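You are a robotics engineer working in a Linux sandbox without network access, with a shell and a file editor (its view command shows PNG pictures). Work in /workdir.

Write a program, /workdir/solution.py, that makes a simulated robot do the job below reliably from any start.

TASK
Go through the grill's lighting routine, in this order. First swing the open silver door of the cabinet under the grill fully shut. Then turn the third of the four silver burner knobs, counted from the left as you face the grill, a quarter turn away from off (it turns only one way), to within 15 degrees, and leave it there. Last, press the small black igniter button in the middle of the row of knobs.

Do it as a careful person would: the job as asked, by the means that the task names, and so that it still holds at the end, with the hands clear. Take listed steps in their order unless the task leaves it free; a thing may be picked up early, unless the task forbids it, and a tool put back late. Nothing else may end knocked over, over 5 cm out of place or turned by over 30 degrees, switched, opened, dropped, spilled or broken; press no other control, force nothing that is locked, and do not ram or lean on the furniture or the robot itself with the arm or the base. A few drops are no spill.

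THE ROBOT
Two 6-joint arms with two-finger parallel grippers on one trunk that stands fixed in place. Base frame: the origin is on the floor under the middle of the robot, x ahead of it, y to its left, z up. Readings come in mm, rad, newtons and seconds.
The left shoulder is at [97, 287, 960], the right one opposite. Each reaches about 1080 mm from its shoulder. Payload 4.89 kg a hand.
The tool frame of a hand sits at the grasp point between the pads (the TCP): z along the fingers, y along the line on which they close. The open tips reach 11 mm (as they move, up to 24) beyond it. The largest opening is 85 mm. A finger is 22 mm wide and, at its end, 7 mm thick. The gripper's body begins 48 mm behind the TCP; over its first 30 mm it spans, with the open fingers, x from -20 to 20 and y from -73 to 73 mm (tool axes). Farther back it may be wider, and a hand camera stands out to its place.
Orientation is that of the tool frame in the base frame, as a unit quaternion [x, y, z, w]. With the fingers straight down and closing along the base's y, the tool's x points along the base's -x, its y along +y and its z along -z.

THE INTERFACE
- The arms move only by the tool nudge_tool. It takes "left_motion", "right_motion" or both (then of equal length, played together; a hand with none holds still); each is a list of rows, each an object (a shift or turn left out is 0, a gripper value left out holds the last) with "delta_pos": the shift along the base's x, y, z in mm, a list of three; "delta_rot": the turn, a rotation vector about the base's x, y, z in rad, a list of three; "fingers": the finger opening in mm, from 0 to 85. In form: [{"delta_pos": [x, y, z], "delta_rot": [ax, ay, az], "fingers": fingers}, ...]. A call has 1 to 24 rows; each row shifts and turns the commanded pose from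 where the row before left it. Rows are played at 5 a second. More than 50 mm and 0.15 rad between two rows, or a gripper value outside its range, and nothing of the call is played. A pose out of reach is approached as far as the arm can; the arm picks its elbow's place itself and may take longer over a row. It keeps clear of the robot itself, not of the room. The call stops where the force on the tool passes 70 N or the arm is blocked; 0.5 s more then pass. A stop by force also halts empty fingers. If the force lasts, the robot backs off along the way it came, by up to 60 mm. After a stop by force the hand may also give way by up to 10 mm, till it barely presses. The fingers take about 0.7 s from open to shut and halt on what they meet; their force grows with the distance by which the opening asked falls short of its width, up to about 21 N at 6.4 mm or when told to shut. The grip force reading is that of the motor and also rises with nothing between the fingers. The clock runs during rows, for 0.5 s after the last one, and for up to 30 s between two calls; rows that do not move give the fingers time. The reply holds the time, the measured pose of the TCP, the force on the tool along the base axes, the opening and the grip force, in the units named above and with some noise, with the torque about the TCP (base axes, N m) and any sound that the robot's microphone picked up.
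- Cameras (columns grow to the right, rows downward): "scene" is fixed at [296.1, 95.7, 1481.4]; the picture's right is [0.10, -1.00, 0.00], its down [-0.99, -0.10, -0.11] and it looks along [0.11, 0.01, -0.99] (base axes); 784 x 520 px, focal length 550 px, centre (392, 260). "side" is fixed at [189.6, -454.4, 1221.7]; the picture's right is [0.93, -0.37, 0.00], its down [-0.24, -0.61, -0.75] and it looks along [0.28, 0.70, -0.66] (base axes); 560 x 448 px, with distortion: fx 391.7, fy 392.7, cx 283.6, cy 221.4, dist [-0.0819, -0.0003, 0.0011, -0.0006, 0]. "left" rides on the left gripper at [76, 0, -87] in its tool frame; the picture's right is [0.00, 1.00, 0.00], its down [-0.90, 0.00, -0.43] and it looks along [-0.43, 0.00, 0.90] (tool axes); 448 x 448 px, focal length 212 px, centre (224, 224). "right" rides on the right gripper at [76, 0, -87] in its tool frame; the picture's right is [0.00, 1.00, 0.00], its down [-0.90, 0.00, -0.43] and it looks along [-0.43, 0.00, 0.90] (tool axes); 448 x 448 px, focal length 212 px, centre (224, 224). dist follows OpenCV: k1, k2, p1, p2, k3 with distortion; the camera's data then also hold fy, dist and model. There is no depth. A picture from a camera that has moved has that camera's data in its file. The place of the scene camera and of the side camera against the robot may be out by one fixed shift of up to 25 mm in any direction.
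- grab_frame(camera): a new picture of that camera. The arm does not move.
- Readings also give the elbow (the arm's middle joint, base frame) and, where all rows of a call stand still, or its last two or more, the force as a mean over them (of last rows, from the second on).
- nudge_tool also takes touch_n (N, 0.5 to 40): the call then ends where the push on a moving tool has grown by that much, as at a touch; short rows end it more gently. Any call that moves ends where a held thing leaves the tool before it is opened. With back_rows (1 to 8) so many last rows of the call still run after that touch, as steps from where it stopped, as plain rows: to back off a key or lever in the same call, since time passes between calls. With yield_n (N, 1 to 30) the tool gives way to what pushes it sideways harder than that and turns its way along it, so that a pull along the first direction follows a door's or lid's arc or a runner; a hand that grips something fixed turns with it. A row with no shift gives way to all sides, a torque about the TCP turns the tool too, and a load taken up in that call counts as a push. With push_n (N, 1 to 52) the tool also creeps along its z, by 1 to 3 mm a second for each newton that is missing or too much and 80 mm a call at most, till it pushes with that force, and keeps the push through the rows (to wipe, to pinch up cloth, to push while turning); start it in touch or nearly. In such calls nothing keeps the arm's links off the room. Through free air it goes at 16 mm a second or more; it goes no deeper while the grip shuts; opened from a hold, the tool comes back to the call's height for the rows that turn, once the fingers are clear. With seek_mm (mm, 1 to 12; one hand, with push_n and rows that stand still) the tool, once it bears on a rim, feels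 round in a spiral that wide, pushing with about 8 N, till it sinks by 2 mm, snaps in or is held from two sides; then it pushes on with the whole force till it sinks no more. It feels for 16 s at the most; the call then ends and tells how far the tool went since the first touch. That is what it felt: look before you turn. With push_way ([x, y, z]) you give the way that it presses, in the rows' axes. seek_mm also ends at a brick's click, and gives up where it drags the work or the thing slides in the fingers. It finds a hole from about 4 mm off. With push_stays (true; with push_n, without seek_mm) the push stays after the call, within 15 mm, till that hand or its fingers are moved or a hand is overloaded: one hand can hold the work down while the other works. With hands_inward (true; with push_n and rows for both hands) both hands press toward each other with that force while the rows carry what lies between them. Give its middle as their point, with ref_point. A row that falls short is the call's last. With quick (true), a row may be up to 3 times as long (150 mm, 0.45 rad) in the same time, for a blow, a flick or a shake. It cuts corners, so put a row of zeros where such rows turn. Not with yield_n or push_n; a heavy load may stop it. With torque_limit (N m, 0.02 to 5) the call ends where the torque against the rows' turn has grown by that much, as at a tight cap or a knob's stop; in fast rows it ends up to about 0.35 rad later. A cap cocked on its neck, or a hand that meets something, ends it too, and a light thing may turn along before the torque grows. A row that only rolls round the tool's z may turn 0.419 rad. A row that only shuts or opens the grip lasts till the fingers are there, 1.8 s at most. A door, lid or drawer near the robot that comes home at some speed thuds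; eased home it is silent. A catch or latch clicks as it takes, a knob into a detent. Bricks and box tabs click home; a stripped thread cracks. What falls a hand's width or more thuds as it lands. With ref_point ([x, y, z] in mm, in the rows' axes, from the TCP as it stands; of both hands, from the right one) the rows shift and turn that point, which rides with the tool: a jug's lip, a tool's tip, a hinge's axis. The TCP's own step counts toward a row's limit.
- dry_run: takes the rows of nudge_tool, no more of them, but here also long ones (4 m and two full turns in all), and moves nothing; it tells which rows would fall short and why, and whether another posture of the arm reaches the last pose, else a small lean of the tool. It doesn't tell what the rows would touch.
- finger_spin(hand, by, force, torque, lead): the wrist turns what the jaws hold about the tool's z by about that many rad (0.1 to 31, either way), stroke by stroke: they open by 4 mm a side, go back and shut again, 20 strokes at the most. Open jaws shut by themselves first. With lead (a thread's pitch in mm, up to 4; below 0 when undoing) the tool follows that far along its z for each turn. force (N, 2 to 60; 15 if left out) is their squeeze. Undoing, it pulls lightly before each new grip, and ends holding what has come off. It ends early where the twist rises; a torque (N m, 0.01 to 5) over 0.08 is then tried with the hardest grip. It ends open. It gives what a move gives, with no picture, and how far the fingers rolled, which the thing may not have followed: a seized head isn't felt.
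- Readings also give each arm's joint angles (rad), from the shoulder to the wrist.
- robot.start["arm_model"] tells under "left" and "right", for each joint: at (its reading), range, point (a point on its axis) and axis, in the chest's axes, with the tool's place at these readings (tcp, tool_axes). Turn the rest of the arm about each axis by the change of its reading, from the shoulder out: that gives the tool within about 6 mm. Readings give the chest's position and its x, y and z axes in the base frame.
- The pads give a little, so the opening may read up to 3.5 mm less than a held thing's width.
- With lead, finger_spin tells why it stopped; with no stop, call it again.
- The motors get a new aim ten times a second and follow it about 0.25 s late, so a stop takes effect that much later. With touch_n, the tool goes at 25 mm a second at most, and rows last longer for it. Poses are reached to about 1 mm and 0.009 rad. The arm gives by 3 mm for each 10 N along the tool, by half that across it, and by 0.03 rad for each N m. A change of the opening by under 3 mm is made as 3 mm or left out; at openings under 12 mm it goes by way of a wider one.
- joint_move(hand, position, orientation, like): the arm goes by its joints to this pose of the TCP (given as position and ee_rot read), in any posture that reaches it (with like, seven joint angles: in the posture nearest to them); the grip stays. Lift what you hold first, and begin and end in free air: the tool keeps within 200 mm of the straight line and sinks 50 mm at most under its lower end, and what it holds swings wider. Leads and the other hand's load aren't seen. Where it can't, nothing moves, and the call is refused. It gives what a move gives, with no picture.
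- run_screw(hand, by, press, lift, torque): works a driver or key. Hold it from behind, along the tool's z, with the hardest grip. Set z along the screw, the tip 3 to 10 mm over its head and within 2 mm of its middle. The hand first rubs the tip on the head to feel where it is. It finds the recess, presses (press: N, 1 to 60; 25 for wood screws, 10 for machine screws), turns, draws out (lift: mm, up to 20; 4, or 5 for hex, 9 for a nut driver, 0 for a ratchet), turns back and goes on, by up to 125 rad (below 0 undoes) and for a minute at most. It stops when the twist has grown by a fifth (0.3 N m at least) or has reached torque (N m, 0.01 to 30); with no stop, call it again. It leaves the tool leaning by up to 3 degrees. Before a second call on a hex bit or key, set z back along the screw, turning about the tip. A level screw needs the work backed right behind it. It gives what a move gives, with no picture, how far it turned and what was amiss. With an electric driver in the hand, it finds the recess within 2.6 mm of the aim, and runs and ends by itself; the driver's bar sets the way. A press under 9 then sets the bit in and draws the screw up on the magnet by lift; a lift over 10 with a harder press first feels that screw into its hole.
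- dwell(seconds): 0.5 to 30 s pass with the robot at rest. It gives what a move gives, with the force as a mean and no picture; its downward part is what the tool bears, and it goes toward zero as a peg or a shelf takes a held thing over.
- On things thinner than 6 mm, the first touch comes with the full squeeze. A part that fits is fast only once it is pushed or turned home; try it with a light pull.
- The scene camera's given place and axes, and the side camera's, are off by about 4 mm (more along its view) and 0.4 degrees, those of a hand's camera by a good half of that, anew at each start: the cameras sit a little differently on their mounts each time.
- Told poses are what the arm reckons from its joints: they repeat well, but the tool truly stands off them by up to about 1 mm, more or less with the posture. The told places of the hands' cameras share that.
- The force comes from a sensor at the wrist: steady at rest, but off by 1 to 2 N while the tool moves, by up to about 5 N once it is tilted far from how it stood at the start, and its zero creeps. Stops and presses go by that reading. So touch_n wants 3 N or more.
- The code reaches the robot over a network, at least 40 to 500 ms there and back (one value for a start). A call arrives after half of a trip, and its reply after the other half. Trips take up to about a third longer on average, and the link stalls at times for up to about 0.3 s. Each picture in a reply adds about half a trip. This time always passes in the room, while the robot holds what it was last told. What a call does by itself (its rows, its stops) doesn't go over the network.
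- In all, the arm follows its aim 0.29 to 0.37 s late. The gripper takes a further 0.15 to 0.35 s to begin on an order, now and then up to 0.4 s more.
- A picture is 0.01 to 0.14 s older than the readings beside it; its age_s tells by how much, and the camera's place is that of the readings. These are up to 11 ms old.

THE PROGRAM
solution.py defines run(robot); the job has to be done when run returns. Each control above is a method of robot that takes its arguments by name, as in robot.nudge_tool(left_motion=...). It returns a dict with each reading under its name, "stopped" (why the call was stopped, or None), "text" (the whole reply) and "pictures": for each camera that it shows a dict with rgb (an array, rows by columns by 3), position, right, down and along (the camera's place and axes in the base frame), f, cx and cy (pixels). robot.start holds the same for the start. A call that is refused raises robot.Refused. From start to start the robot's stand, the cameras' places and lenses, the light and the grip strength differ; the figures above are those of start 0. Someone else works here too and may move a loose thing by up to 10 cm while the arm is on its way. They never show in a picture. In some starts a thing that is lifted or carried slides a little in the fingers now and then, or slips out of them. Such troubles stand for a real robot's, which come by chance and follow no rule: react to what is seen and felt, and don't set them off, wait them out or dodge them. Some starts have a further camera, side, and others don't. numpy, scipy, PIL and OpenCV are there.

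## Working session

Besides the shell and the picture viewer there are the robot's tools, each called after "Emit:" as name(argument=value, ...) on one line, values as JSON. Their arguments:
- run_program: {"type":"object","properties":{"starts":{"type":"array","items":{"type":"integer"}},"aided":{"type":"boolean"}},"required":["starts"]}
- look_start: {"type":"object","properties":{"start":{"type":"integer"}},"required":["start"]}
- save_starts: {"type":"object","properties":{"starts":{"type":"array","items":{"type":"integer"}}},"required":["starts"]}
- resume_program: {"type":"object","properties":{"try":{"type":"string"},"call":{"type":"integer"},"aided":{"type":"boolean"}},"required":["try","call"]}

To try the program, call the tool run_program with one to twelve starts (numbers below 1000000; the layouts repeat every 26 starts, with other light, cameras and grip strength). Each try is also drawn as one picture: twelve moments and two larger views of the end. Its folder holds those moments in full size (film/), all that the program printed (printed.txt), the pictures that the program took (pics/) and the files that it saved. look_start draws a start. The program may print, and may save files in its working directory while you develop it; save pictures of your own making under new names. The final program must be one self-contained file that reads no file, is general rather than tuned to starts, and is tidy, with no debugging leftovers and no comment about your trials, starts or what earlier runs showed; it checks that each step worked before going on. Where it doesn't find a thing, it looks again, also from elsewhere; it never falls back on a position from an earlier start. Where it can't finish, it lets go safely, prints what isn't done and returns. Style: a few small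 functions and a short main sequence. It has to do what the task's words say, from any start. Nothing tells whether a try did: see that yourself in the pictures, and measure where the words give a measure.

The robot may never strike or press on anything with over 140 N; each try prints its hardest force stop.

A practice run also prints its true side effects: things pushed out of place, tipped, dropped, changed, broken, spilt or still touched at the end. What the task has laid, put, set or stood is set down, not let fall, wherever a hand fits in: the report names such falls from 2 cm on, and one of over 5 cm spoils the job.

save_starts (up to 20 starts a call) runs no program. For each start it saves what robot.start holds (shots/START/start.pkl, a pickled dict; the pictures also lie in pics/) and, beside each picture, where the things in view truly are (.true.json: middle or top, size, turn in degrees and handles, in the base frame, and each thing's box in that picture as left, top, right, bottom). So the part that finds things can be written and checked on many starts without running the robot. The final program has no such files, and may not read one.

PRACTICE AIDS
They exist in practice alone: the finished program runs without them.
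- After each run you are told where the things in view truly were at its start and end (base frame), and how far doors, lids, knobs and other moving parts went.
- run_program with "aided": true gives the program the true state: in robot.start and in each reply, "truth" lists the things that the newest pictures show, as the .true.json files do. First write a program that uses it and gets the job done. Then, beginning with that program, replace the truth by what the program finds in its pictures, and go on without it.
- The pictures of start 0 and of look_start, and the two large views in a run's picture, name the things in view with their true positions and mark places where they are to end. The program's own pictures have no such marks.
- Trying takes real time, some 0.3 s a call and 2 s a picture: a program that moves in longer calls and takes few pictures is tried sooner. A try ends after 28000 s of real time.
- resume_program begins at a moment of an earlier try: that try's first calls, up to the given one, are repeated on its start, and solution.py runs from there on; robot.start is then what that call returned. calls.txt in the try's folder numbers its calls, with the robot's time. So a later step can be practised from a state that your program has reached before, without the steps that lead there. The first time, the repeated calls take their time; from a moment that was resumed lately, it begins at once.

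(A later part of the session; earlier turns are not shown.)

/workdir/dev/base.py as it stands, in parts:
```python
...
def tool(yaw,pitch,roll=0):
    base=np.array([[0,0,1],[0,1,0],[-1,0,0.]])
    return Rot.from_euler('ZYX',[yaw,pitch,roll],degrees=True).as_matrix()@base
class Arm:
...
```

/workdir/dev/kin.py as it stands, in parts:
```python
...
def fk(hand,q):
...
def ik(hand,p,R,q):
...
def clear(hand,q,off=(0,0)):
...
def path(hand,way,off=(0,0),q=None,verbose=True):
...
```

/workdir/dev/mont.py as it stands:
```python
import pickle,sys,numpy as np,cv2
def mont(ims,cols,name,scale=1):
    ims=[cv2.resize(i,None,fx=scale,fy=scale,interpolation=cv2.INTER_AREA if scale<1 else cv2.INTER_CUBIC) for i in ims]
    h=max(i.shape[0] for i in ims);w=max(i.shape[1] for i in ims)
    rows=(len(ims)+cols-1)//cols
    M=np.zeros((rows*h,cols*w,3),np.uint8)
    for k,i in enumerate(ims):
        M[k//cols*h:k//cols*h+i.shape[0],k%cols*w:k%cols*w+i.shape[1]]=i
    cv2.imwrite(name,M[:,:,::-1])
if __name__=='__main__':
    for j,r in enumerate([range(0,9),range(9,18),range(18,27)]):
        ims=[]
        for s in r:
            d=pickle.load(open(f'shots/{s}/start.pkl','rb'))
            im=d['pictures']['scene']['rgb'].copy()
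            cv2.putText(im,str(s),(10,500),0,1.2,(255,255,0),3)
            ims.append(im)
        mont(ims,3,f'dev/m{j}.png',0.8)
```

```bash
cd /workdir; head -60 runs/004_start0/printed.txt | sed "s/(\[\], \[\])//; s/, \['stops so far'\]//; s/\.0,/,/g; s/stops so far: ., the hardest at//" | cut -c1-260 | head -48; cat runs/004_start0/calls.txt | awk '{printf "%s:%s:%s ",$1,$2,substr($4,1,1)}'
```

```text
go [420, 500, 1000.0] -> [419.8, 500.1, 999.8] re 0.003 F [0.1, -0.4, -0.2] T [0.05, 0.01, 0.0] o 85.1 0.1 t 2.3 None  [93.2, 0, -0.0]
go [420, 0, 920.0] -> [419.6, 0, 920.3] re 0.003 F [-1.4, 1.3, 3.4] T [-0.15, 0.12, -0.09] o 85.1 0.0 t 5.0 None  [93.2, 0, -0.0]
go [428, -150, 800.0] -> [428.2, -149.3, 800.2] re 0.006 F [-0.6, 0.9, 2.0] T [-0.11, 0.02, -0.01] o 85.1 0.1 t 7.2 None  [93.2, 0, -0.0]
go [382, -135, 535.0] -> [382.1, -135.5, 534.0] re 0.005 F [0.7, 1.2, 0.6] T [-0.18, 0.09, 0.05] o 0.0 12.3 t 12.2 None  [93.2, 0, -0.0]
go [380, -95, 535.0] -> [379.9, -94.7, 534.7] re 0.009 F [0.5, 1.1, 0.5] T [-0.17, 0.06, 0.03] o 0.0 12.9 t 13.8 None  [93.2, 0, -0.0]
go [379, -70, 535.0] -> [379, -70, 534.7] re 0.003 F [0.8, 1.3, 0.1] T [-0.19, 0.13, 0.07] o 0.0 12.3 t 15.6 None  [87.6, 0, -0.0]
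go [387, 17, 533.0] -> [386.5, 17.1, 534.2] re 0.003 F [-0.2, 1.3, 1.4] T [-0.26, 0.03, -0.07] o 0.0 13.0 t 18.6 None  [65.6, 0, -0.0]
go [422, 88, 532.0] -> [422.5, 88.4, 531.7] re 0.005 F [-0.7, 1.3, 1.9] T [-0.26, 0.05, -0.12] o 0.0 12.3 t 21.4 None  [45.6, 0, -0.0]
go [479, 143, 531.0] -> [479.4, 142.5, 531.1] re 0.007 F [-1.5, 1.6, 3.2] T [-0.28, 0.15, -0.19] o 0.0 12.2 t 24.1 None  [25.8, 0, -0.0]
go [552, 175, 529.0] -> [551, 174.9, 529.1] re 0.005 F [-1.7, 1.1, 4.2] T [-0.13, 0.31, -0.08] o 0.0 12.3 t 26.9 None  [6.1, 0, -0.0]
go [557, 180, 529.0] -> [558.2, 179.4, 528.9] re 0.004 F [-1.8, 1.2, 3.7] T [-0.06, 0.26, -0.08] o 0.0 12.4 t 29.1 None  [4.1, 0, -0.0]
go [561, 180, 529.0] -> [561, 180.4, 528.6] re 0.005 F [-1.3, 1, 3.6] T [-0.04, 0.3, -0.06] o 0.0 12.3 t 30.3 None  [3.5, 0, -0.0]
go [565, 180, 529.0] -> [564.8, 180.3, 528.8] re 0.004 F [-1.7, 0.9, 4.0] T [-0.05, 0.3, -0.04] o 0.0 12.0 t 31.7 None (['heard: click'], ['heard']) [0, 0, -0.0]
go [568, 180, 529.0] -> [569.1, 179.7, 528.8] re 0.010 F [-1.7, 1.3, 4.0] T [-0.08, 0.32, -0.09] o 0.0 12.4 t 32.8 None  [0, 0, -0.0]
go [571, 180, 529.0] -> [570.8, 180.1, 528.8] re 0.004 F [-1.7, 1.5, 4.4] T [-0.09, 0.35, -0.12] o 0.0 12.9 t 34.0 None  [0, 0, -0.0]
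go [573, 180, 529.0] -> [574, 180.4, 529.1] re 0.004 F [-1.6, 1.3, 4.3] T [-0.08, 0.34, -0.08] o 0.0 12.4 t 35.2 None  [0, 0, -0.0]
go [575, 180, 529.0] -> [574.9, 179.4, 528.9] re 0.005 F [-1.7, 2.1, 3.9] T [-0.14, 0.29, -0.18] o 0.0 11.8 t 36.1 None  [0, 0, -0.0]
go [577, 180, 529.0] -> [575.1, 179.5, 528.9] re 0.008 F [-6.6, 0.7, 6.4] T [-0.17, 0.28, -0.25] o 0.0 11.2 t 37.3 None  [-0, 0, -0.0]
go [579, 180, 529.0] -> [575.2, 179.6, 529.0] re 0.002 F [-17.7, -3.3, 8.9] T [-0.09, 0.34, -0.28] o 0.0 10.8 t 38.6 None  [-0, 0, -0.0]
go [581, 180, 529.0] -> [575.2, 179.7, 529.0] re 0.006 F [-33.1, -7.9, 11.5] T [-0.04, 0.38, -0.39] o 0.0 11.3 t 40.2 None  [-0, 0, -0.0]
go [583, 180, 529.0] -> [575.2, 179.8, 529.1] re 0.009 F [-53.7, -13.7, 14.1] T [0, 0.38, -0.53] o 0.0 11.4 t 42.0 None  [-0, 0, -0.0]
go [585, 180, 529.0] -> [575.2, 179.8, 528.9] re 0.009 F [-6.8, 1, 7.2] T [-0.1, 0.32, -0.11] o 0.0 12.3 t 43.4 stopped in row 4 (right hand): the force on the tool passed its limit at 73 N (the readings are from after the stop); the commanded pose is now the 
go [479, 180, 529.0] -> [479.7, 180.1, 528.5] re 0.006 F [-2, 1.2, 4.0] T [-0.07, 0.31, -0.08] o 85.1 0.1 t 45.2 None ([' 73 N']) [-0, 0, -0.0]
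go [469, 142, 658.0] -> [471.1, 149.3, 634.7] re 0.110 F [-1.3, 2.4, 5.8] T [-0.01, 0.77, -0.27] o 85.1 0.1 t 47.4 None ([' 73 N']) [-0, 0, -0.0]
go [480, 142, 748.0] -> [470.9, 149.2, 638.8] re 0.103 F [-1.1, 2.5, 6.1] T [0, 0.83, -0.27] o 85.1 0.1 t 48.8 None ([' 73 N']) [-0, 0, -0.0]
go [510, 142, 748.0] -> [471.9, 149.3, 639.6] re 0.103 F [-1.2, 2.7, 5.5] T [-0.01, 0.74, -0.3] o 85.1 0.1 t 50.0 None ([' 73 N']) [-0, 0, -0.0]
go [472, 149, 640.0] -> [472, 148.6, 639.4] re 0.000 F [-1.3, 2.5, 6.3] T [-0.01, 0.85, -0.27] o 0.0 11.7 t 51.8 None ([' 73 N']) [-0, 0, -0.0]
go [510, 142, 748.0] -> [497.1, 144.2, 712.8] re 0.060 F [-0.3, 3.8, 0.6] T [-0.01, 0.94, -0.19] o 0.0 0.0 t 54.2 stopped in row 4 (right hand): the force on the tool passed its limit at 101 N (the readings are from after the stop); the commanded pose is now t
go [510, 142, 748.0] -> [497.6, 140.6, 713.0] re 0.049 F [-2.2, 2.8, 0.4] T [0, 0.89, -0.31] o 1.5 0.6 t 55.9 stopped in row 2 (right hand): the force on the tool passed its limit at 92 N (the readings are from after the stop); the commanded pose is now the me
go [510, 142, 748.0] -> [497.2, 136.7, 713.7] re 0.061 F [-0.7, 4.2, 2.8] T [-0.01, 0.95, -0.24] o 2.2 0.0 t 57.4 stopped in row 2 (right hand): the force on the tool passed its limit at 93 N (the readings are from after the stop); the commanded pose is now th
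go [510, 142, 748.0] -> [498, 134.1, 714.4] re 0.045 F [-2.5, 3, 0.6] T [0, 0.9, -0.11] o 4.8 1.2 t 58.9 stopped in row 2 (right hand): the force on the tool passed its limit at 97 N (the readings are from after the stop); the commanded pose is now the measure
go [510, 142, 748.0] -> [498.5, 132.3, 714.9] re 0.062 F [0.8, 3.7, -0.4] T [-0.02, 0.92, -0.26] o 13.3 0.1 t 60.4 stopped in row 2 (right hand): the force on the tool passed its limit at 85 N (the readings are from after the stop); the commanded pose is now t
go [510, 142, 748.0] -> [497.9, 128.1, 717.6] re 0.055 F [-1.5, 0.6, -0.7] T [0.03, 0.93, -0.32] o 15.2 0.1 t 61.9 stopped in row 2 (right hand): the force on the tool passed its limit at 94 N (the readings are from after the stop); the commanded pose is now t
go [510, 142, 748.0] -> [497.6, 125.5, 720.1] re 0.052 F [-3, 1.4, 2.1] T [0.04, 0.88, -0.35] o 14.8 1.1 t 63.4 stopped in row 2 (right hand): the force on the tool passed its limit at 94 N (the readings are from after the stop); the commanded pose is now the 
go [510, 142, 748.0] -> [506.9, 140.1, 741.1] re 0.019 F [-10.4, -2.7, -13.7] T [-0.22, 1.2, -0.36] o 46.2 9.2 t 64.8 None (['heard: click', ' 101 N'], ['heard', 'stops so far']) [-0, -0, -0.0]
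go [510, 142, 748.0] -> [510.3, 143.6, 749.7] re 0.014 F [-11.2, 1.1, -11.0] T [0.04, 1.34, -0.32] o 62.5 9.1 t 66.3 None ([' 101 N']) [-0, -0, -0.0]
go [510, 144, 750.0] -> [509.3, 143.6, 749.2] re 0.004 F [-1.3, 2.9, 5.9] T [0.02, 0.83, -0.35] o 85.1 0.0 t 69.1 None ([' 101 N']) [-0, 0, -0.0]
go [480, 142, 748.0] -> [484.7, 142.7, 753.4] re 0.151 F [-0.8, 3.1, 6.3] T [0.05, 0.88, -0.36] o 85.1 0.1 t 72.8 None ([' 101 N']) [-0, 0, -0.0]
go [480, 250, 748.0] -> [479.5, 249.8, 748.4] re 0.003 F [-1.4, 2.3, 6.6] T [0.03, 0.91, -0.23] o 85.1 0.0 t 74.6 None ([' 101 N']) [-0, 0, -0.0]
go [480, 250, 748.0] -> [479.6, 249.5, 748.3] re 0.002 F [-1.3, 2.7, 6.4] T [0.01, 0.89, -0.29] o 0.0 17.2 t 76.8 None ([' 101 N']) [-0, 0, -0.0]
go [494, 250, 748.0] -> [494.7, 250.4, 748.4] re 0.000 F [-1.7, 2.5, 6.0] T [0.02, 0.82, -0.26] o 0.0 17.1 t 79.4 None ([' 101 N']) [-0, 0, -0.0]
go [498, 250, 748.0] -> [497.9, 250, 748.2] re 0.000 F [-1.6, 2.7, 6.7] T [0, 0.92, -0.31] o 0.0 17.4 t 80.7 None ([' 101 N']) [-0, 0, -0.0]
go [500, 250, 748.0] -> [500, 250.2, 747.7] re 0.002 F [-1.1, 2.7, 6.2] T [0.01, 0.87, -0.3] o 0.0 17.0 t 81.8 None ([' 101 N']) [-0, 0, -0.0]
go [502, 250, 748.0] -> [501.7, 250.2, 747.5] re 0.007 F [-1, 2.9, 6.1] T [0.02, 0.84, -0.34] o 0.0 16.5 t 83.0 None ([' 101 N']) [-0, 0, -0.0]
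go [504, 250, 748.0] -> [503.3, 249.9, 747.9] re 0.007 F [-3.4, 2.7, 6.3] T [0.02, 0.86, -0.36] o 0.0 11.1 t 84.2 None ([' 101 N']) [-0, 0, -0.0]
go [506, 250, 748.0] -> [503.5, 250, 747.9] re 0.003 F [-7.8, 0.5, 6.3] T [0.05, 0.8, -0.33] o 0.0 10.9 t 85.3 None ([' 101 N']) [-0, 0, 0.1]
go [508, 250, 748.0] -> [505.6, 249.8, 747.9] re 0.000 F [-15.4, 1, 7.2] T [0.03, 0.86, -0.37] o 0.0 11.1 t 86.7 None ([' 101 N']) [-0, 0, 1.9]
go [510, 250, 748.0] -> [506.9, 249.8, 748.1] re 0.004 F [-21.5, -1, 7.7] T [0.03, 0.79, -0.4] o 0.0 11.3 t 88.1 None (['heard: click', ' 101 N'], ['heard', 'stops so far']) [-0, 0, 3.3]
1:2.3:n 2:5.0:n 3:5.2:g 4:7.2:n 5:7.4:g 6:12.2:n 7:12.4:g 8:12.6:g 9:13.8:n 10:15.6:n 11:18.6:n 12:21.4:n 13:24.1:n 14:26.9:n 15:27.1:g 16:27.3:g 17:29.1:n 18:30.3:n 19:31.7:n 20:32.8:n 21:34.0:n 22:35.2:n 23:36.1:n 24:37.3:n 25:38.6:n 26:40.2:n 27:42.0:n 28:43.4:n 29:43.5:g 30:43.8:g 31:45.2:n 32:45.3:g 33:47.4:n 34:47.5:g 35:48.8:n 36:48.9:g 37:50.0:n 38:51.8:n 39:52.0:g 40:52.2:g 41:54.2:n 42:54.4:g 43:55.9:n 44:56.1:g 45:57.4:n 46:57.6:g 47:58.9:n 48:59.1:g 49:60.4:n 50:60.6:g 51:61.9:n 52:62.1:g 53:63.4:n 54:63.5:g 55:64.8:n 56:65.0:g 57:66.3:n 58:66.5:g 59:69.1:n 60:72.8:n 61:73.0:g 62:74.6:n 63:74.8:g 64:76.8:n 65:77.0:g 66:79.4:n 67:80.7:n 68:81.8:n 69:83.0:n 70:84.2:n 71:85.3:n 72:86.7:n 73:88.1:n 74:88.3:g 75:88.5:g 76:89.5:n 77:89.7:g 
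```

View /workdir/runs/004_start0/film.png

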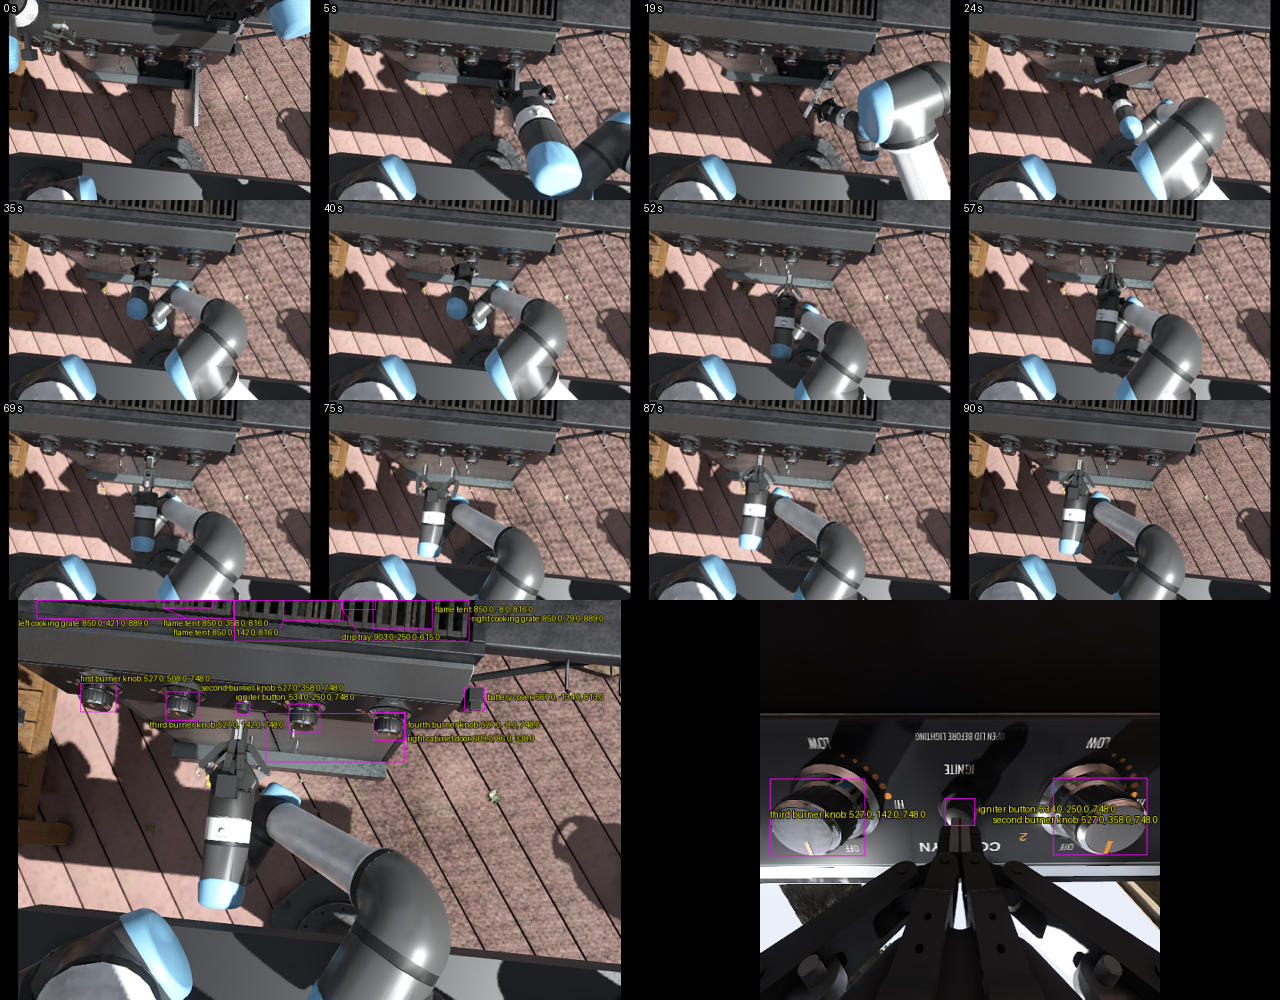

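```bash
cd /workdir/dev; cat > p6.py <<'E'
from kin import *
A=np.array
q0=path('right',[(A([430,-150,800]),tool(0,70)),(A([480,180,529]),tool(0,35))],verbose=False)
for p,pitch in [([471,149,636],6.2),([480,142,748],0),([480,250,748],0)]:
    q,_=ik('right',A(p),tool(0,pitch),q0);print(np.round(q,2),clear('right',q));print(np.round(fk('right',q)[2]))
E
python3 p6.py
cat base.py - > ../solution.py <<'E'
def dry(R,way):
    p,Q=R.p,R.R;rows=[]
    for P,S in way:
        P=np.array(P,float);rows.append({'delta_pos':(P-p).tolist(),'delta_rot':Rot.from_matrix(S@Q.T).as_rotvec().tolist()});p,Q=P,S
    r=R.robot.dry_run(right_motion=rows)
    print([np.round(w[0]).tolist() for w in way],{k:v for k,v in r.items() if k not in('truth','text','pictures')})
def run(robot):
    R=Arm(robot,'right');print(R.p)
    dry(R,[([469,142,658],tool(0,0))])
    dry(R,[([480,142,748],tool(0,0))])
    dry(R,[([460,142,650],tool(0,25)),([480,142,748],tool(0,0))])
    dry(R,[([460,142,650],tool(0,25)),([470,142,748],tool(0,0))])
    dry(R,[([460,142,650],tool(0,25)),([460,142,748],tool(0,0))])
    dry(R,[([460,100,600],tool(0,35)),([460,100,700],tool(0,35)),([480,100,748],tool(0,20)),([480,142,748],tool(0,0))])
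    dry(R,[([460,100,600],tool(0,25)),([460,100,680],tool(0,5)),([480,142,748],tool(0,0))])
    dry(R,[([480,142,700],tool(0,10)),([480,142,748],tool(0,0)),([520,142,748],tool(0,0)),([520,142,748],tool(0,0,-90)),([485,142,748],tool(0,0,-90)),([480,142,748],tool(0,0,0))])
E
```

```text
[1.05 1.63 0.   1.16 4.15 2.61 0.19] {'plate': (78, 'elbow'), 'ped': (85, 'upper'), 'panel': (133, 'w3'), 'knobs': (108, 'w3'), 'box': (178, 'w3'), 'shelf': (283, 'elbow')}
[[  60. -420.  960.]
 [ -60. -352.  960.]
 [ -60. -352.  960.]
 [ 264.  -48.  933.]
 [ 330.   68.  564.]
 [ 220.  130.  564.]
 [ 330.  149.  651.]]
[ 1.03  1.45  0.    1.29  4.31  2.61 -0.  ] {'plate': (23, 'w3'), 'ped': (115, 'w3'), 'panel': (124, 'w3'), 'knobs': (83, 'w3'), 'box': (170, 'w3'), 'shelf': (281, 'fore')}
[[  60. -420.  960.]
 [ -59. -350.  960.]
 [ -59. -350.  960.]
 [ 270.  -53. 1009.]
 [ 347.   77.  648.]
 [ 238.  142.  648.]
 [ 338.  142.  748.]]
[ 1.12  1.61  0.    0.83  4.    2.69 -0.  ] {'plate': (23, 'w3'), 'ped': (89, 'elbow'), 'panel': (124, 'w3'), 'knobs': (83, 'w3'), 'box': (170, 'w3'), 'shelf': (310, 'elbow')}
[[  60. -420.  960.]
 [ -64. -359.  960.]
 [ -64. -359.  960.]
 [ 240.  -35.  945.]
 [ 352.  194.  648.]
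 [ 238.  250.  648.]
 [ 338.  250.  748.]]
```

Emit:
resume_program(try="runs/004_start0", call=31, aided=true)

```text
start 0: the program ran to its end; ended at 47 s after 8 calls; force stops 1, the hardest at 73 N; side effects: none; picture: runs/005_start0/film.png
truly, at the start (base frame, mm): right cabinet door middle [472.0, -56.0, 338.0], turned to 93.2 degrees (shut 0.0, open 115.0); third burner knob middle [527.0, 142.0, 748.0], turned to 0.0 degrees (shut 0.0, open 180.0); igniter button middle [534.0, 250.0, 748.0], slid to -0.0 (shut 0.0, open 5.0); battery cover middle [567.0, -134.0, 813.0], turned to -0.0 degrees (shut 0.0, open 100.0); second burner knob middle [527.0, 358.0, 748.0], turned to 0.0 degrees (shut 0.0, open 180.0); first burner knob middle [527.0, 508.0, 748.0], turned to 0.0 degrees (shut 0.0, open 180.0); fourth burner knob middle [527.0, -8.0, 748.0], turned to 0.0 degrees (shut 0.0, open 180.0); flame tent middle [850.0, -8.0, 816.0], turned -90.0 degrees; right cooking grate middle [850.0, 79.0, 889.0], turned -90.0 degrees; flame tent middle [850.0, 142.0, 816.0], turned -90.0 degrees; left cooking grate middle [850.0, 421.0, 889.0], turned -90.0 degrees; cast iron griddle middle [870.0, -280.0, 902.0], turned 0.0 degrees; flame tent middle [850.0, 358.0, 816.0], turned -90.0 degrees
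truly, at the end (base frame, mm): right cabinet door middle [609.0, 86.0, 338.0], turned to -0.0 degrees (shut 0.0, open 115.0); third burner knob middle [527.0, 142.0, 748.0], turned to 0.0 degrees (shut 0.0, open 180.0); igniter button middle [534.0, 250.0, 748.0], slid to -0.0 (shut 0.0, open 5.0); first burner knob middle [527.0, 508.0, 748.0], turned to 0.0 degrees (shut 0.0, open 180.0); second burner knob middle [527.0, 358.0, 748.0], turned to 0.0 degrees (shut 0.0, open 180.0); fourth burner knob middle [527.0, -8.0, 748.0], turned to 0.0 degrees (shut 0.0, open 180.0); left cabinet door middle [609.0, 414.0, 338.0], turned to 0.0 degrees (shut 0.0, open 115.0); battery cover middle [567.0, -134.0, 813.0], turned to -0.0 degrees (shut 0.0, open 100.0); wire brush middle [668.0, 870.0, 880.0], turned -88.0 degrees; drip tray middle [903.0, 250.0, 615.0], slid to -0.0 (shut 0.0, open 400.0)
truly, parts that move: right cabinet door turns from 0 (shut) to 115 (open) degrees: 93.2 at the start, 0 to 93.2 on the way, -0 at the end; third burner knob turns from 0 (shut) to 180 (open) degrees: 0 at the start, 0 to 0 on the way, 0 at the end; igniter button slides from 0 (shut) to 5 (open) mm: -0 at the start, -0 to -0 on the way, -0 at the end; battery cover turns from 0 (shut) to 100 (open) degrees: -0 at the start, -0 to -0 on the way, -0 at the end; second burner knob turns from 0 (shut) to 180 (open) degrees: 0 at the start, 0 to 0 on the way, 0 at the end; first burner knob turns from 0 (shut) to 180 (open) degrees: 0 at the start, 0 to 0 on the way, 0 at the end; fourth burner knob turns from 0 (shut) to 180 (open) degrees: 0 at the start, 0 to 0 on the way, 0 at the end; left cabinet door turns from 0 (shut) to 115 (open) degrees: 0 at the start, 0 to 0 on the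 way, 0 at the end
[479.8 180.2 528.7]
[[469, 142, 658]] {'stopped': None, 'right hand would fall short': "row 1 (row 1: the arm would meet the robot's body; short by 24.0 mm and 0.105 rad; no clear posture reaches the last pose from here; it does with the tool turned by [0.0, 0.262, 0.0] rad about the base axes)"}
[[480, 142, 748]] {'stopped': None, 'right hand would fall short': "row 1 (row 1: the arm would meet the robot's body; short by 29.0 mm and 0.087 rad; no clear posture reaches the last pose from here; it does with the tool turned by [0.0, 0.262, 0.0] rad about the base axes)"}
[[460, 142, 650], [480, 142, 748]] {'stopped': None, 'right hand would fall short': "row 2 (row 2: the arm would meet the robot's body; short by 21.0 mm and 0.087 rad; no clear posture reaches the last pose from here; it does with the tool turned by [0.0, 0.262, 0.0] rad about the base axes)"}
[[460, 142, 650], [470, 142, 748]] {'stopped': None, 'right hand would fall short': "row 2 (row 2: the arm would meet the robot's body; short by 26.0 mm and 0.122 rad; no clear posture reaches the last pose from here; it does with the tool turned by [0.0, 0.262, 0.0] rad about the base axes)"}
[[460, 142, 650], [460, 142, 748]] {'stopped': None, 'right hand would fall short': "row 2 (row 2: the arm would meet the robot's body; short by 61.0 mm and 0.262 rad; no clear posture reaches the last pose from here; it does with the tool turned by [0.0, 0.192, 0.192] rad about the base axes)"}
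[[460, 100, 600], [460, 100, 700], [480, 100, 748], [480, 142, 748]] {'stopped': None, 'right hand would fall short': "row 4 (row 4: the arm would meet the robot's body; short by 10.0 mm and 0.087 rad; no clear posture reaches the last pose from here; it does with the tool turned by [0.0, 0.262, 0.0] rad about the base axes)"}
[[460, 100, 600], [460, 100, 680], [480, 142, 748]] {'stopped': None, 'right hand would fall short': "row 2, 3 (row 2: the arm would meet the robot's body; short by 14.0 mm and 0.07 rad; no clear posture reaches the last pose from here; it does with the tool turned by [0.0, 0.262, 0.0] rad about the base axes)"}
[[480, 142, 700], [480, 142, 748], [520, 142, 748], [520, 142, 748], [485, 142, 748], [480, 142, 748]] {'stopped': None, 'right hand would fall short': "row 2, 6 (row 2: the arm would meet the robot's body; short by 23.0 mm and 0.087 rad; no clear posture reaches the last pose from here; it does with the tool turned by [0.0, 0.262, 0.0] rad about the base axes)"}
```

```bash
cd /workdir/dev; cat base.py - > ../solution.py <<'E'
import re
def dry(R,way):
    p,Q=R.p,R.R;rows=[]
    for P,S in way:
        P=np.array(P,float);rows.append({'delta_pos':(P-p).tolist(),'delta_rot':Rot.from_matrix(S@Q.T).as_rotvec().tolist()});p,Q=P,S
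    r=R.robot.dry_run(right_motion=rows)
    t=r.get('right hand would fall short')
    if not t: return 'ok'
    m=re.search(r'row (\d+): (.*?); short by ([\d.]+) mm and ([\d.]+)',t)
    return (int(m.group(1)),m.group(2)[-12:],round(way[-1][0][0]+float(m.group(3))),m.group(4)) if m else t
def run(robot):
    R=Arm(robot,'right')
    for z,pitch in [(748,0),(748,5),(748,10),(748,15),(748,20),(700,0),(650,0)]:
        print(z,pitch,[(y,dry(R,[([540,y,650],tool(0,20)),([560,y,z],tool(0,pitch)),([400,y,z],tool(0,pitch))])) for y in (-50,40,92,142,200,250)])
E
```

```text
(no output)
```

Emit:
resume_program(try="runs/004_start0", call=31)

```text
start 0: the program ran to its end; ended at 52 s after 42 calls; force stops 0; side effects: none; picture: runs/006_start0/film.png
truly, at the start (base frame, mm): right cabinet door middle [472.0, -56.0, 338.0], turned to 93.2 degrees (shut 0.0, open 115.0); third burner knob middle [527.0, 142.0, 748.0], turned to 0.0 degrees (shut 0.0, open 180.0); igniter button middle [534.0, 250.0, 748.0], slid to -0.0 (shut 0.0, open 5.0); battery cover middle [567.0, -134.0, 813.0], turned to -0.0 degrees (shut 0.0, open 100.0); second burner knob middle [527.0, 358.0, 748.0], turned to 0.0 degrees (shut 0.0, open 180.0); first burner knob middle [527.0, 508.0, 748.0], turned to 0.0 degrees (shut 0.0, open 180.0); fourth burner knob middle [527.0, -8.0, 748.0], turned to 0.0 degrees (shut 0.0, open 180.0); flame tent middle [850.0, -8.0, 816.0], turned -90.0 degrees; right cooking grate middle [850.0, 79.0, 889.0], turned -90.0 degrees; flame tent middle [850.0, 142.0, 816.0], turned -90.0 degrees; left cooking grate middle [850.0, 421.0, 889.0], turned -90.0 degrees; cast iron griddle middle [870.0, -280.0, 902.0], turned 0.0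 degrees; flame tent middle [850.0, 358.0, 816.0], turned -90.0 degrees
truly, at the end (base frame, mm): right cabinet door middle [609.0, 86.0, 338.0], turned to -0.0 degrees (shut 0.0, open 115.0); third burner knob middle [527.0, 142.0, 748.0], turned to 0.0 degrees (shut 0.0, open 180.0); igniter button middle [534.0, 250.0, 748.0], slid to -0.0 (shut 0.0, open 5.0); first burner knob middle [527.0, 508.0, 748.0], turned to 0.0 degrees (shut 0.0, open 180.0); second burner knob middle [527.0, 358.0, 748.0], turned to 0.0 degrees (shut 0.0, open 180.0); fourth burner knob middle [527.0, -8.0, 748.0], turned to 0.0 degrees (shut 0.0, open 180.0); left cabinet door middle [609.0, 414.0, 338.0], turned to 0.0 degrees (shut 0.0, open 115.0); battery cover middle [567.0, -134.0, 813.0], turned to -0.0 degrees (shut 0.0, open 100.0); wire brush middle [668.0, 870.0, 880.0], turned -88.0 degrees; drip tray middle [903.0, 250.0, 615.0], slid to -0.0 (shut 0.0, open 400.0)
truly, parts that move: right cabinet door turns from 0 (shut) to 115 (open) degrees: 93.2 at the start, -0 to 93.2 on the way, -0 at the end; third burner knob turns from 0 (shut) to 180 (open) degrees: 0 at the start, 0 to 0 on the way, 0 at the end; igniter button slides from 0 (shut) to 5 (open) mm: -0 at the start, -0 to -0 on the way, -0 at the end; battery cover turns from 0 (shut) to 100 (open) degrees: -0 at the start, -0 to -0 on the way, -0 at the end; second burner knob turns from 0 (shut) to 180 (open) degrees: 0 at the start, 0 to 0 on the way, 0 at the end; first burner knob turns from 0 (shut) to 180 (open) degrees: 0 at the start, 0 to 0 on the way, 0 at the end; fourth burner knob turns from 0 (shut) to 180 (open) degrees: 0 at the start, 0 to 0 on the way, 0 at the end; left cabinet door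 turns from 0 (shut) to 115 (open) degrees: 0 at the start, 0 to 0 on the way, 0 at the end
748 0 [(-50, (3, "robot's body", 489, '0.0')), (40, (3, "robot's body", 506, '0.0')), (92, (3, "robot's body", 508, '0.0')), (142, (3, "robot's body", 503, '0.0')), (200, (3, "robot's body", 486, '0.0')), (250, (3, "robot's body", 464, '0.0'))]
748 5 [(-50, (3, "robot's body", 470, '0.0')), (40, (3, "robot's body", 483, '0.0')), (92, (3, "robot's body", 481, '0.0')), (142, (3, "robot's body", 475, '0.0')), (200, (3, "robot's body", 465, '0.0')), (250, (3, "robot's body", 465, '0.0'))]
748 10 [(-50, (3, "robot's body", 464, '0.0')), (40, (3, "robot's body", 464, '0.0')), (92, (3, "robot's body", 464, '0.0')), (142, (3, "robot's body", 464, '0.0')), (200, (3, "robot's body", 464, '0.0')), (250, (3, "robot's body", 464, '0.0'))]
748 15 [(-50, (3, "robot's body", 461, '0.0')), (40, (3, "robot's body", 461, '0.0')), (92, (3, "robot's body", 461, '0.0')), (142, (3, "robot's body", 461, '0.0')), (200, (3, "robot's body", 461, '0.0')), (250, (3, "robot's body", 461, '0.0'))]
748 20 [(-50, (3, "robot's body", 468, '0.0')), (40, (3, "robot's body", 466, '0.0')), (92, (3, "robot's body", 465, '0.0')), (142, (3, "robot's body", 465, '0.0')), (200, (3, "robot's body", 464, '0.0')), (250, (3, "robot's body", 464, '0.0'))]
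700 0 [(-50, (3, 'he shoulder)', 501, '0.017')), (40, (3, "robot's body", 510, '0.0')), (92, (3, "robot's body", 510, '0.0')), (142, (3, "robot's body", 504, '0.0')), (200, (3, "robot's body", 486, '0.0')), (250, (3, "robot's body", 456, '0.0'))]
650 0 [(-50, (3, 'he shoulder)', 501, '0.017')), (40, (3, "robot's body", 510, '0.0')), (92, (3, "robot's body", 509, '0.0')), (142, (3, "robot's body", 501, '0.0')), (200, (3, "robot's body", 480, '0.0')), (250, (2, "robot's body", 407, '0.122'))]
```

```bash
cd /workdir/dev; cat > aided.py <<'E'
import pickle
import numpy as np
from scipy.spatial.transform import Rotation as Rot

def turn(axis,deg): return Rot.from_euler(axis,deg,degrees=True).as_matrix()
def aim(yaw,pitch): return turn('z',yaw)@turn('y',90+pitch)
class Failed(Exception): pass
class Hand:
    def __init__(s,robot,side):
        s.robot,s.side,s.reply=robot,side,robot.start
        s.target=s.pose()
    def read(s,n): return np.array(s.reply[s.side+'_'+n])
    def pose(s): return s.read('position'),Rot.from_quat(s.read('ee_rot')).as_matrix()
    def play(s,poses,step=35,swing=.12,fingers=None,**kw):
        rows=[]
        for p,R in poses:
            d=np.array(p,float)-s.target[0];rv=Rot.from_matrix(R@s.target[1].T).as_rotvec()
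            n=int(max(1,np.ceil(np.linalg.norm(d)/step),np.ceil(np.linalg.norm(rv)/swing)))
            row={'delta_pos':(d/n).tolist(),'delta_rot':(rv/n).tolist()}
            if fingers is not None: row['fingers']=fingers
            rows+=[row]*n;s.target=np.array(p,float),R
        for i in range(0,len(rows),24):
            r=s.reply=s.robot.nudge_tool(**{s.side+'_motion':rows[i:i+24]},**kw)
            tr=r['truth'];tr=tr['things'] if isinstance(tr,dict) else tr
            print(np.round(p).tolist(),'->',s.read('position').tolist(),'re %.3f'%Rot.from_matrix(R@s.pose()[1].T).magnitude(),'F',r[s.side+'_wrist_force'],'T',r[s.side+'_torque'],'o',r[s.side+'_opening'],r[s.side+'_finger_force'],'t',r['time_s'],r['stopped'],{k:r[k] for k in r if not k.startswith(('left','right','chest','time','stopped','text','truth','pictures'))},[t['now'] for t in tr if t['name'] in ('right cabinet door','third burner knob','igniter button')])
            if r['stopped']:
                s.target=s.pose();return False
        return True
    def move(s,poses,**kw):
        ok=s.play(poses,**kw);p,R=s.pose()
        if not ok or np.linalg.norm(p-s.target[0])>4 or Rot.from_matrix(R@s.target[1].T).magnitude()>.03: raise Failed('short')
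    def look(s,tag):
        pic=s.robot.grab_frame(camera=s.side)['pictures'][s.side];SHOTS.append((tag,pic,s.pose()));pickle.dump(SHOTS,open('shots.pkl','wb'))
SHOTS=[]
def run(robot):
    SHOTS.clear()
    tr=robot.start['truth'];tr=tr['things'] if isinstance(tr,dict) else tr
    T={t['name']:t for t in tr};K=np.array(T['third burner knob']['pivot']);G=K+[0,108,0];H=G+[64,-300,-196]
    pickle.dump(G,open('G.pkl','wb'))
    def dp(a,gap=0,dz=-37,r=230):
        R=aim(a,35+20*a/90)
        return H+turn('z',a)@[-9-gap,r,dz]-R@[-11,0,24],R
    def kp(x,roll,tilt=12): return K+[x,0,0],turn('x',roll)@aim(0,tilt)
    L,R=Hand(robot,'left'),Hand(robot,'right')
    L.move([([*L.pose()[0][:2],1000],aim(0,90)),([420,500,1000],aim(0,90))])
    R.move([([*R.pose()[0][:2],1000],aim(0,90)),([420,200,930],aim(0,50))]);R.look('s1')
    R.move([([420,-30,930],aim(10,50))]);R.look('s2')
    R.move([(G+[-120,-300,60],aim(0,85))]);R.look('door')
    R.move([dp(93,50,120),dp(93,50,40)],fingers=0)
    R.move([dp(93,50)],touch_n=10,step=5)
    R.move([dp(93,15)])
    R.play([dp(a) for a in range(93,6,-3)],step=7)
    R.play([dp(0,-12)],step=2,touch_n=12)
    R.move([dp(0,100)],fingers=85);R.look('shut')
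    R.move([kp(-70,0)]);R.look('k0')
    R.move([kp(-70,-45)],swing=.14);R.look('k1')
    R.move([kp(-70,45)],swing=.14);R.look('k2')
    R.move([kp(-38,45,10)],touch_n=8,step=5)
    R.play([R.target],fingers=0);R.look('grip')
    for a in (30,0,-30,-45):
        R.play([kp(-38,b,10) for b in range(a+(25 if a==0 or a==-30 else 10),a-1,-5)],swing=.1)
    R.play([R.target],fingers=85)
    R.move([kp(-70,-45)]);R.look('k3')
    R.move([kp(-70,0)]);R.look('k4')
    R.move([(G+[-70,0,0],aim(0,8))]);R.look('b')
    R.play([R.target],fingers=0)
    R.play([(G+[-30,0,0],aim(0,8))],touch_n=4,step=2.5)
    for i in range(12):
        R.play([(R.target[0]+[2,0,0],R.target[1])])
        if R.read('wrist_force')[0]<-45: break
    R.move([(G+[-70,0,0],aim(0,8))])
    R.move([(G+[-70,-50,90],aim(0,30)),(G+[-120,-100,170],aim(0,55))],fingers=85);R.look('end')
E
cp aided.py ../solution.py
```

```text
(no output)
```

Emit:
run_program(starts=[3], aided=true)

```text
start 3: the program ran to its end; ended at 87 s after 53 calls; force stops 0; side effects: none; picture: runs/007_start3/film.png
truly, at the start (base frame, mm): right cabinet door middle [472.0, -106.0, 338.0], turned to 93.2 degrees (shut 0.0, open 115.0); third burner knob middle [527.0, 92.0, 748.0], turned to 0.0 degrees (shut 0.0, open 180.0); igniter button middle [534.0, 200.0, 748.0], slid to -0.0 (shut 0.0, open 5.0); battery cover middle [567.0, -184.0, 813.0], turned to -0.0 degrees (shut 0.0, open 100.0); fourth burner knob middle [527.0, -58.0, 748.0], turned to 0.0 degrees (shut 0.0, open 180.0); left cooking grate middle [850.0, 371.0, 889.0], turned -90.0 degrees; second burner knob middle [527.0, 308.0, 748.0], turned to 0.0 degrees (shut 0.0, open 180.0); first burner knob middle [527.0, 458.0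, 748.0], turned to 0.0 degrees (shut 0.0, open 180.0); flame tent middle [850.0, 308.0, 816.0], turned -90.0 degrees; flame tent middle [850.0, 458.0, 816.0], turned -90.0 degrees; flame tent middle [850.0, -58.0, 816.0], turned -90.0 degrees; right cooking grate middle [850.0, 29.0, 889.0], turned -90.0 degrees; flame tent middle [850.0, 92.0, 816.0], turned -90.0 degrees; cast iron griddle middle [870.0, -330.0, 902.0], turned 0.0 degrees; wire brush middle [668.0, 820.0, 880.0], turned -88.0 degrees; used drip pan middle [850.0, 200.0, 624.0], turned -90.0 degrees
truly, at the end (base frame, mm): right cabinet door middle [609.0, 36.0, 338.0], turned to -0.0 degrees (shut 0.0, open 115.0); third burner knob middle [527.0, 92.0, 748.0], turned to 89.7 degrees (shut 0.0, open 180.0); igniter button middle [534.0, 200.0, 748.0], slid to -0.0 (shut 0.0, open 5.0); fourth burner knob middle [527.0, -58.0, 748.0], turned to 0.0 degrees (shut 0.0, open 180.0); first burner knob middle [527.0, 458.0, 748.0], turned to 0.0 degrees (shut 0.0, open 180.0); second burner knob middle [527.0, 308.0, 748.0], turned to 0.0 degrees (shut 0.0, open 180.0); battery cover middle [567.0, -184.0, 813.0], turned to -0.0 degrees (shut 0.0, open 100.0); wire brush middle [668.0, 820.0, 880.0], turned -88.0 degrees; steel grill tongs middle [506.0, 885.0, 875.0], turned -90.0 degrees; right cooking grate middle [850.0, 29.0, 889.0], turned -90.0 degrees; flame tent middle [850.0, 92.0, 816.0], turned -90.0 degrees
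truly, parts that move: right cabinet door turns from 0 (shut) to 115 (open) degrees: 93.2 at the start, -0 to 93.2 on the way, -0 at the end; third burner knob turns from 0 (shut) to 180 (open) degrees: 0 at the start, 0 to 89.7 on the way, 89.7 at the end; igniter button slides from 0 (shut) to 5 (open) mm: -0 at the start, -0 to 5 on the way, -0 at the end; battery cover turns from 0 (shut) to 100 (open) degrees: -0 at the start, -0 to -0 on the way, -0 at the end; fourth burner knob turns from 0 (shut) to 180 (open) degrees: 0 at the start, 0 to 0 on the way, 0 at the end; second burner knob turns from 0 (shut) to 180 (open) degrees: 0 at the start, 0 to 0 on the way, 0 at the end; first burner knob turns from 0 (shut) to 180 (open) degrees: 0 at the start, 0 to 0 on the way, 0 at the end; left cabinet door turns from 0 (shut) to 115 (open) degrees: 0 at the start, 0 to 0 on the way, 0 at the end
1 None {} [-0.0, 89.7, -0.0]
[474.0, 200.0, 748.0] -> [473.7, 199.4, 748.0] re 0.008 F [0.7, -2.6, -1.4] T [0.04, -0.28, 0.4] o 0.0 29.6 t 68.0 None {} [-0.0, 89.7, -0.0]
[514.0, 200.0, 748.0] -> [502.6, 199.7, 747.5] re 0.006 F [-0.1, -2.3, -1.7] T [0.02, -0.33, 0.34] o 0.0 27.0 t 71.3 stopped in row 14 (right hand): the force on the tool changed by as much as was asked; the commanded pose now lies on the row's line, as far along as the tool got {} [-0.0, 89.7, -0.0]
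[505.0, 200.0, 748.0] -> [502.8, 199.8, 747.5] re 0.003 F [-4.5, -4.2, -1.9] T [0.03, -0.39, 0.31] o 0.0 26.9 t 72.2 None {} [-0.0, 89.7, -0.0]
[507.0, 200.0, 748.0] -> [503.2, 199.8, 747.6] re 0.003 F [-8.5, -3.5, -1.7] T [0.04, -0.37, 0.34] o 0.0 27.1 t 73.2 None {} [-0.0, 89.7, 0.4]
[509.0, 200.0, 748.0] -> [503.5, 199.8, 747.5] re 0.006 F [-10.7, -4.5, -1.9] T [0.04, -0.43, 0.29] o 0.0 27.1 t 74.1 None {} [-0.0, 89.7, 1.0]
[511.0, 200.0, 748.0] -> [504.7, 199.8, 747.6] re 0.007 F [-14.8, -6.7, -1.9] T [0.04, -0.44, 0.26] o 0.0 26.9 t 75.1 None {} [-0.0, 89.7, 1.9]
[513.0, 200.0, 748.0] -> [505.5, 199.8, 747.6] re 0.006 F [-17.9, -5.0, -1.5] T [0.03, -0.41, 0.28] o 0.0 26.7 t 76.0 None {} [-0.0, 89.7, 2.6]
[515.0, 200.0, 748.0] -> [506.0, 199.6, 747.3] re 0.006 F [-20.4, -6.2, -1.8] T [0.06, -0.46, 0.28] o 0.0 27.1 t 77.0 None {'heard': 'click'} [-0.0, 89.7, 3.2]
[517.0, 200.0, 748.0] -> [506.8, 199.7, 747.5] re 0.008 F [-23.2, -7.3, -2.0] T [0.06, -0.52, 0.24] o 0.0 26.5 t 77.9 None {} [-0.0, 89.7, 3.8]
[519.0, 200.0, 748.0] -> [507.6, 199.8, 747.4] re 0.009 F [-26.5, -8.2, -1.8] T [0.06, -0.51, 0.17] o 0.0 27.0 t 79.0 None {} [-0.0, 89.7, 4.6]
[521.0, 200.0, 748.0] -> [508.1, 199.8, 747.3] re 0.009 F [-31.0, -7.6, -1.5] T [0.05, -0.5, 0.25] o 0.0 26.7 t 79.9 None {} [-0.0, 89.7, 5.0]
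[523.0, 200.0, 748.0] -> [508.1, 199.7, 747.5] re 0.011 F [-34.7, -8.4, -1.8] T [0.06, -0.56, 0.18] o 0.0 26.5 t 80.8 None {} [-0.0, 89.7, 5.0]
[525.0, 200.0, 748.0] -> [508.1, 199.7, 747.5] re 0.009 F [-39.6, -10.6, -1.7] T [0.1, -0.54, 0.18] o 0.0 26.8 t 81.8 None {} [-0.0, 89.7, 5.0]
[527.0, 200.0, 748.0] -> [508.1, 199.7, 747.5] re 0.011 F [-44.4, -9.6, -1.7] T [0.06, -0.64, 0.16] o 0.0 26.4 t 82.7 None {} [-0.0, 89.7, 5.0]
[474.0, 200.0, 748.0] -> [474.3, 199.6, 748.9] re 0.008 F [0.5, -2.3, -2.0] T [0.03, -0.37, 0.37] o 0.0 29.3 t 83.9 None {} [-0.0, 89.7, -0.0]
[424.0, 100.0, 918.0] -> [424.2, 99.6, 918.4] re 0.007 F [0.6, -1.1, -0.7] T [0.15, -0.03, 0.08] o 85.0 0.0 t 86.5 None {} [-0.0, 89.7, -0.0]
```

```bash
cd /workdir; sed "s/None {}//; s/\.0,/,/g" runs/007_start3/printed.txt | cut -c1-330 | head -25; python3 - <<'E'
import sys,pickle
sys.path.insert(0,'dev')
from mont import mont
S=pickle.load(open('runs/007_start3/shots.pkl','rb'))
print([s[0] for s in S])
mont([s[1]['rgb'][::-1,::-1] for s in S],4,'dev/a.png')
E
```

```text
[420, 500, 1000] -> [419.8, 499.7, 999.8] re 0.005 F [0.1, 0.4, 0.1] T [-0.04, 0.01, -0.01] o 85.0 0.0 t 2.5  [93.2, 0, -0.0]
[420, 200, 930] -> [419.5, 200, 930.5] re 0.006 F [0.5, -1.7, -0.3] T [0.22, -0.03, 0.17] o 85.0 0.1 t 5.9  [93.2, 0, -0.0]
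[420, -30, 930] -> [419.9, -30.7, 930.1] re 0.003 F [0.1, -0.9, -0.7] T [0.11, -0.08, 0.11] o 85.0 0.1 t 8.3  [93.2, 0, -0.0]
[424, -100, 808.0] -> [423.8, -100.9, 808.5] re 0.007 F [0.2, -0.1, 0.2] T [0.01, 0.03, 0.01] o 85.0 0.1 t 10.4  [93.2, 0, -0.0]
[383, -194, 606.0] -> [382.2, -193.9, 605.1] re 0.006 F [0.2, 1.1, 0.4] T [-0.17, 0.05, 0.04] o 0.0 30.0 t 14.9  [93.2, 0, -0.0]
[383, -194, 529.0] -> [382.5, -193.9, 528.5] re 0.005 F [-0.1, 1, 0.4] T [-0.14, 0.01, 0.04] o 0.0 29.9 t 18.8  [93.2, 0, -0.0]
[381, -159, 529.0] -> [380.5, -158.4, 528.2] re 0.005 F [0.2, 0.8, -0.1] T [-0.07, 0.03, 0.04] o 0.0 29.6 t 19.8  [93.2, 0, -0.0]
[538, 122, 521.0] -> [389.8, -19.6, 526.9] re 0.938 F [-0.3, 0.2, -0.5] T [0.01, -0.07, -0.03] o 0.0 30.0 t 25.3  [62.3, 0, -0.0]
[538, 122, 521.0] -> [477.8, 92.2, 523.7] re 0.298 F [-0.4, -1.1, -0.7] T [0.13, -0.11, 0.1] o 0.0 29.8 t 30.9  [26.3, 0, -0.0]
[538, 122, 521.0] -> [537.4, 121.5, 522.9] re 0.004 F [-0.5, -1.8, -0.8] T [0.16, -0.19, 0.21] o 0.0 29.9 t 33.8  [9.7, 0, -0.0]
[585, 130, 520.0] -> [576, 127.6, 522.8] re 0.022 F [-0.8, -2, -0.8] T [0.16, -0.16, 0.23] o 0.0 29.5 t 39.3 stopped in row 24 (right hand): the force on the tool changed by as much as was asked; the commanded pose now lies on the row's line, as far along as the tool got {'heard': 'click'} [-0, 0, -0.0]
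[473, 130, 520.0] -> [473.1, 129, 520.0] re 0.008 F [0.6, -1.6, -1.0] T [0.16, -0.13, 0.2] o 85.0 0.0 t 40.7  [-0, 0, -0.0]
[474, 92, 748.0] -> [473.8, 91, 748.2] re 0.007 F [0.6, -2, -1.9] T [0.05, -0.32, 0.29] o 85.0 0.1 t 42.9  [-0, 0, -0.0]
[474, 92, 748.0] -> [473.9, 91, 747.5] re 0.011 F [0.8, -2.4, -1.9] T [-0.01, -0.35, 0.35] o 85.0 0.0 t 45.0  [-0, 0, -0.0]
[474, 92, 748.0] -> [473.4, 91.6, 748.1] re 0.013 F [0.7, -1.7, -1.6] T [0.06, -0.3, 0.29] o 85.0 0.0 t 48.3  [-0, 0, -0.0]
[506, 92, 748.0] -> [506.1, 91.4, 747.7] re 0.009 F [0.1, -2.1, -1.7] T [0.05, -0.33, 0.32] o 85.0 0.0 t 50.5  [-0, 0, -0.0]
[506, 92, 748.0] -> [506.1, 91.9, 748.2] re 0.005 F [0.8, -2.5, -1.9] T [0.17, -0.41, 0.39] o 49.1 36.5 t 52.9  [-0, 0, -0.0]
[506, 92, 748.0] -> [506.2, 91.9, 748.1] re 0.010 F [1.4, -1.5, -1.7] T [0.21, 0, -0.05] o 49.1 36.7 t 54.4  [-0, 14.7, -0.0]
[506, 92, 748.0] -> [506.4, 91.7, 748.0] re 0.011 F [0.7, -1.2, -1.8] T [0.14, -0.31, -0.4] o 49.1 36.7 t 56.4  [-0, 44.3, -0.0]
[506, 92, 748.0] -> [506.4, 91.6, 748.3] re 0.007 F [0.6, -5.7, -0.7] T [0.18, 0.08, 0.96] o 49.1 36.9 t 58.4  [-0, 74.4, -0.0]
[506, 92, 748.0] -> [506.4, 91.5, 748.3] re 0.007 F [2.1, -3.1, 1.5] T [-0.04, -0.23, 0.4] o 49.1 37.2 t 59.7 None {'heard': 'click'} [-0, 89.6, -0.0]
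[506, 92, 748.0] -> [506.5, 91.5, 748.3] re 0.008 F [0.7, -2.5, -1.8] T [-0.01, -0.34, 0.35] o 85.0 0.0 t 61.2  [-0, 89.7, -0.0]
[474, 92, 748.0] -> [474.1, 91.6, 748.6] re 0.012 F [1.2, -2.5, -1.8] T [0, -0.33, 0.33] o 85.0 0.0 t 62.2  [-0, 89.7, -0.0]
[474, 92, 748.0] -> [473.9, 91.6, 748.5] re 0.009 F [0.7, -2.1, -1.8] T [0.05, -0.32, 0.31] o 85.0 0.1 t 64.5  [-0, 89.7, -0.0]
[474, 200, 748.0] -> [474.2, 199.6, 748.2] re 0.008 F [0.4, -2.6, -1.7] T [0.04, -0.34, 0.42] o 85.0 0.1 t 66.1  [-0, 89.7, -0.0]
['s1', 's2', 'door', 'shut', 'k0', 'k1', 'k2', 'grip', 'k3', 'k4', 'b', 'end']
```

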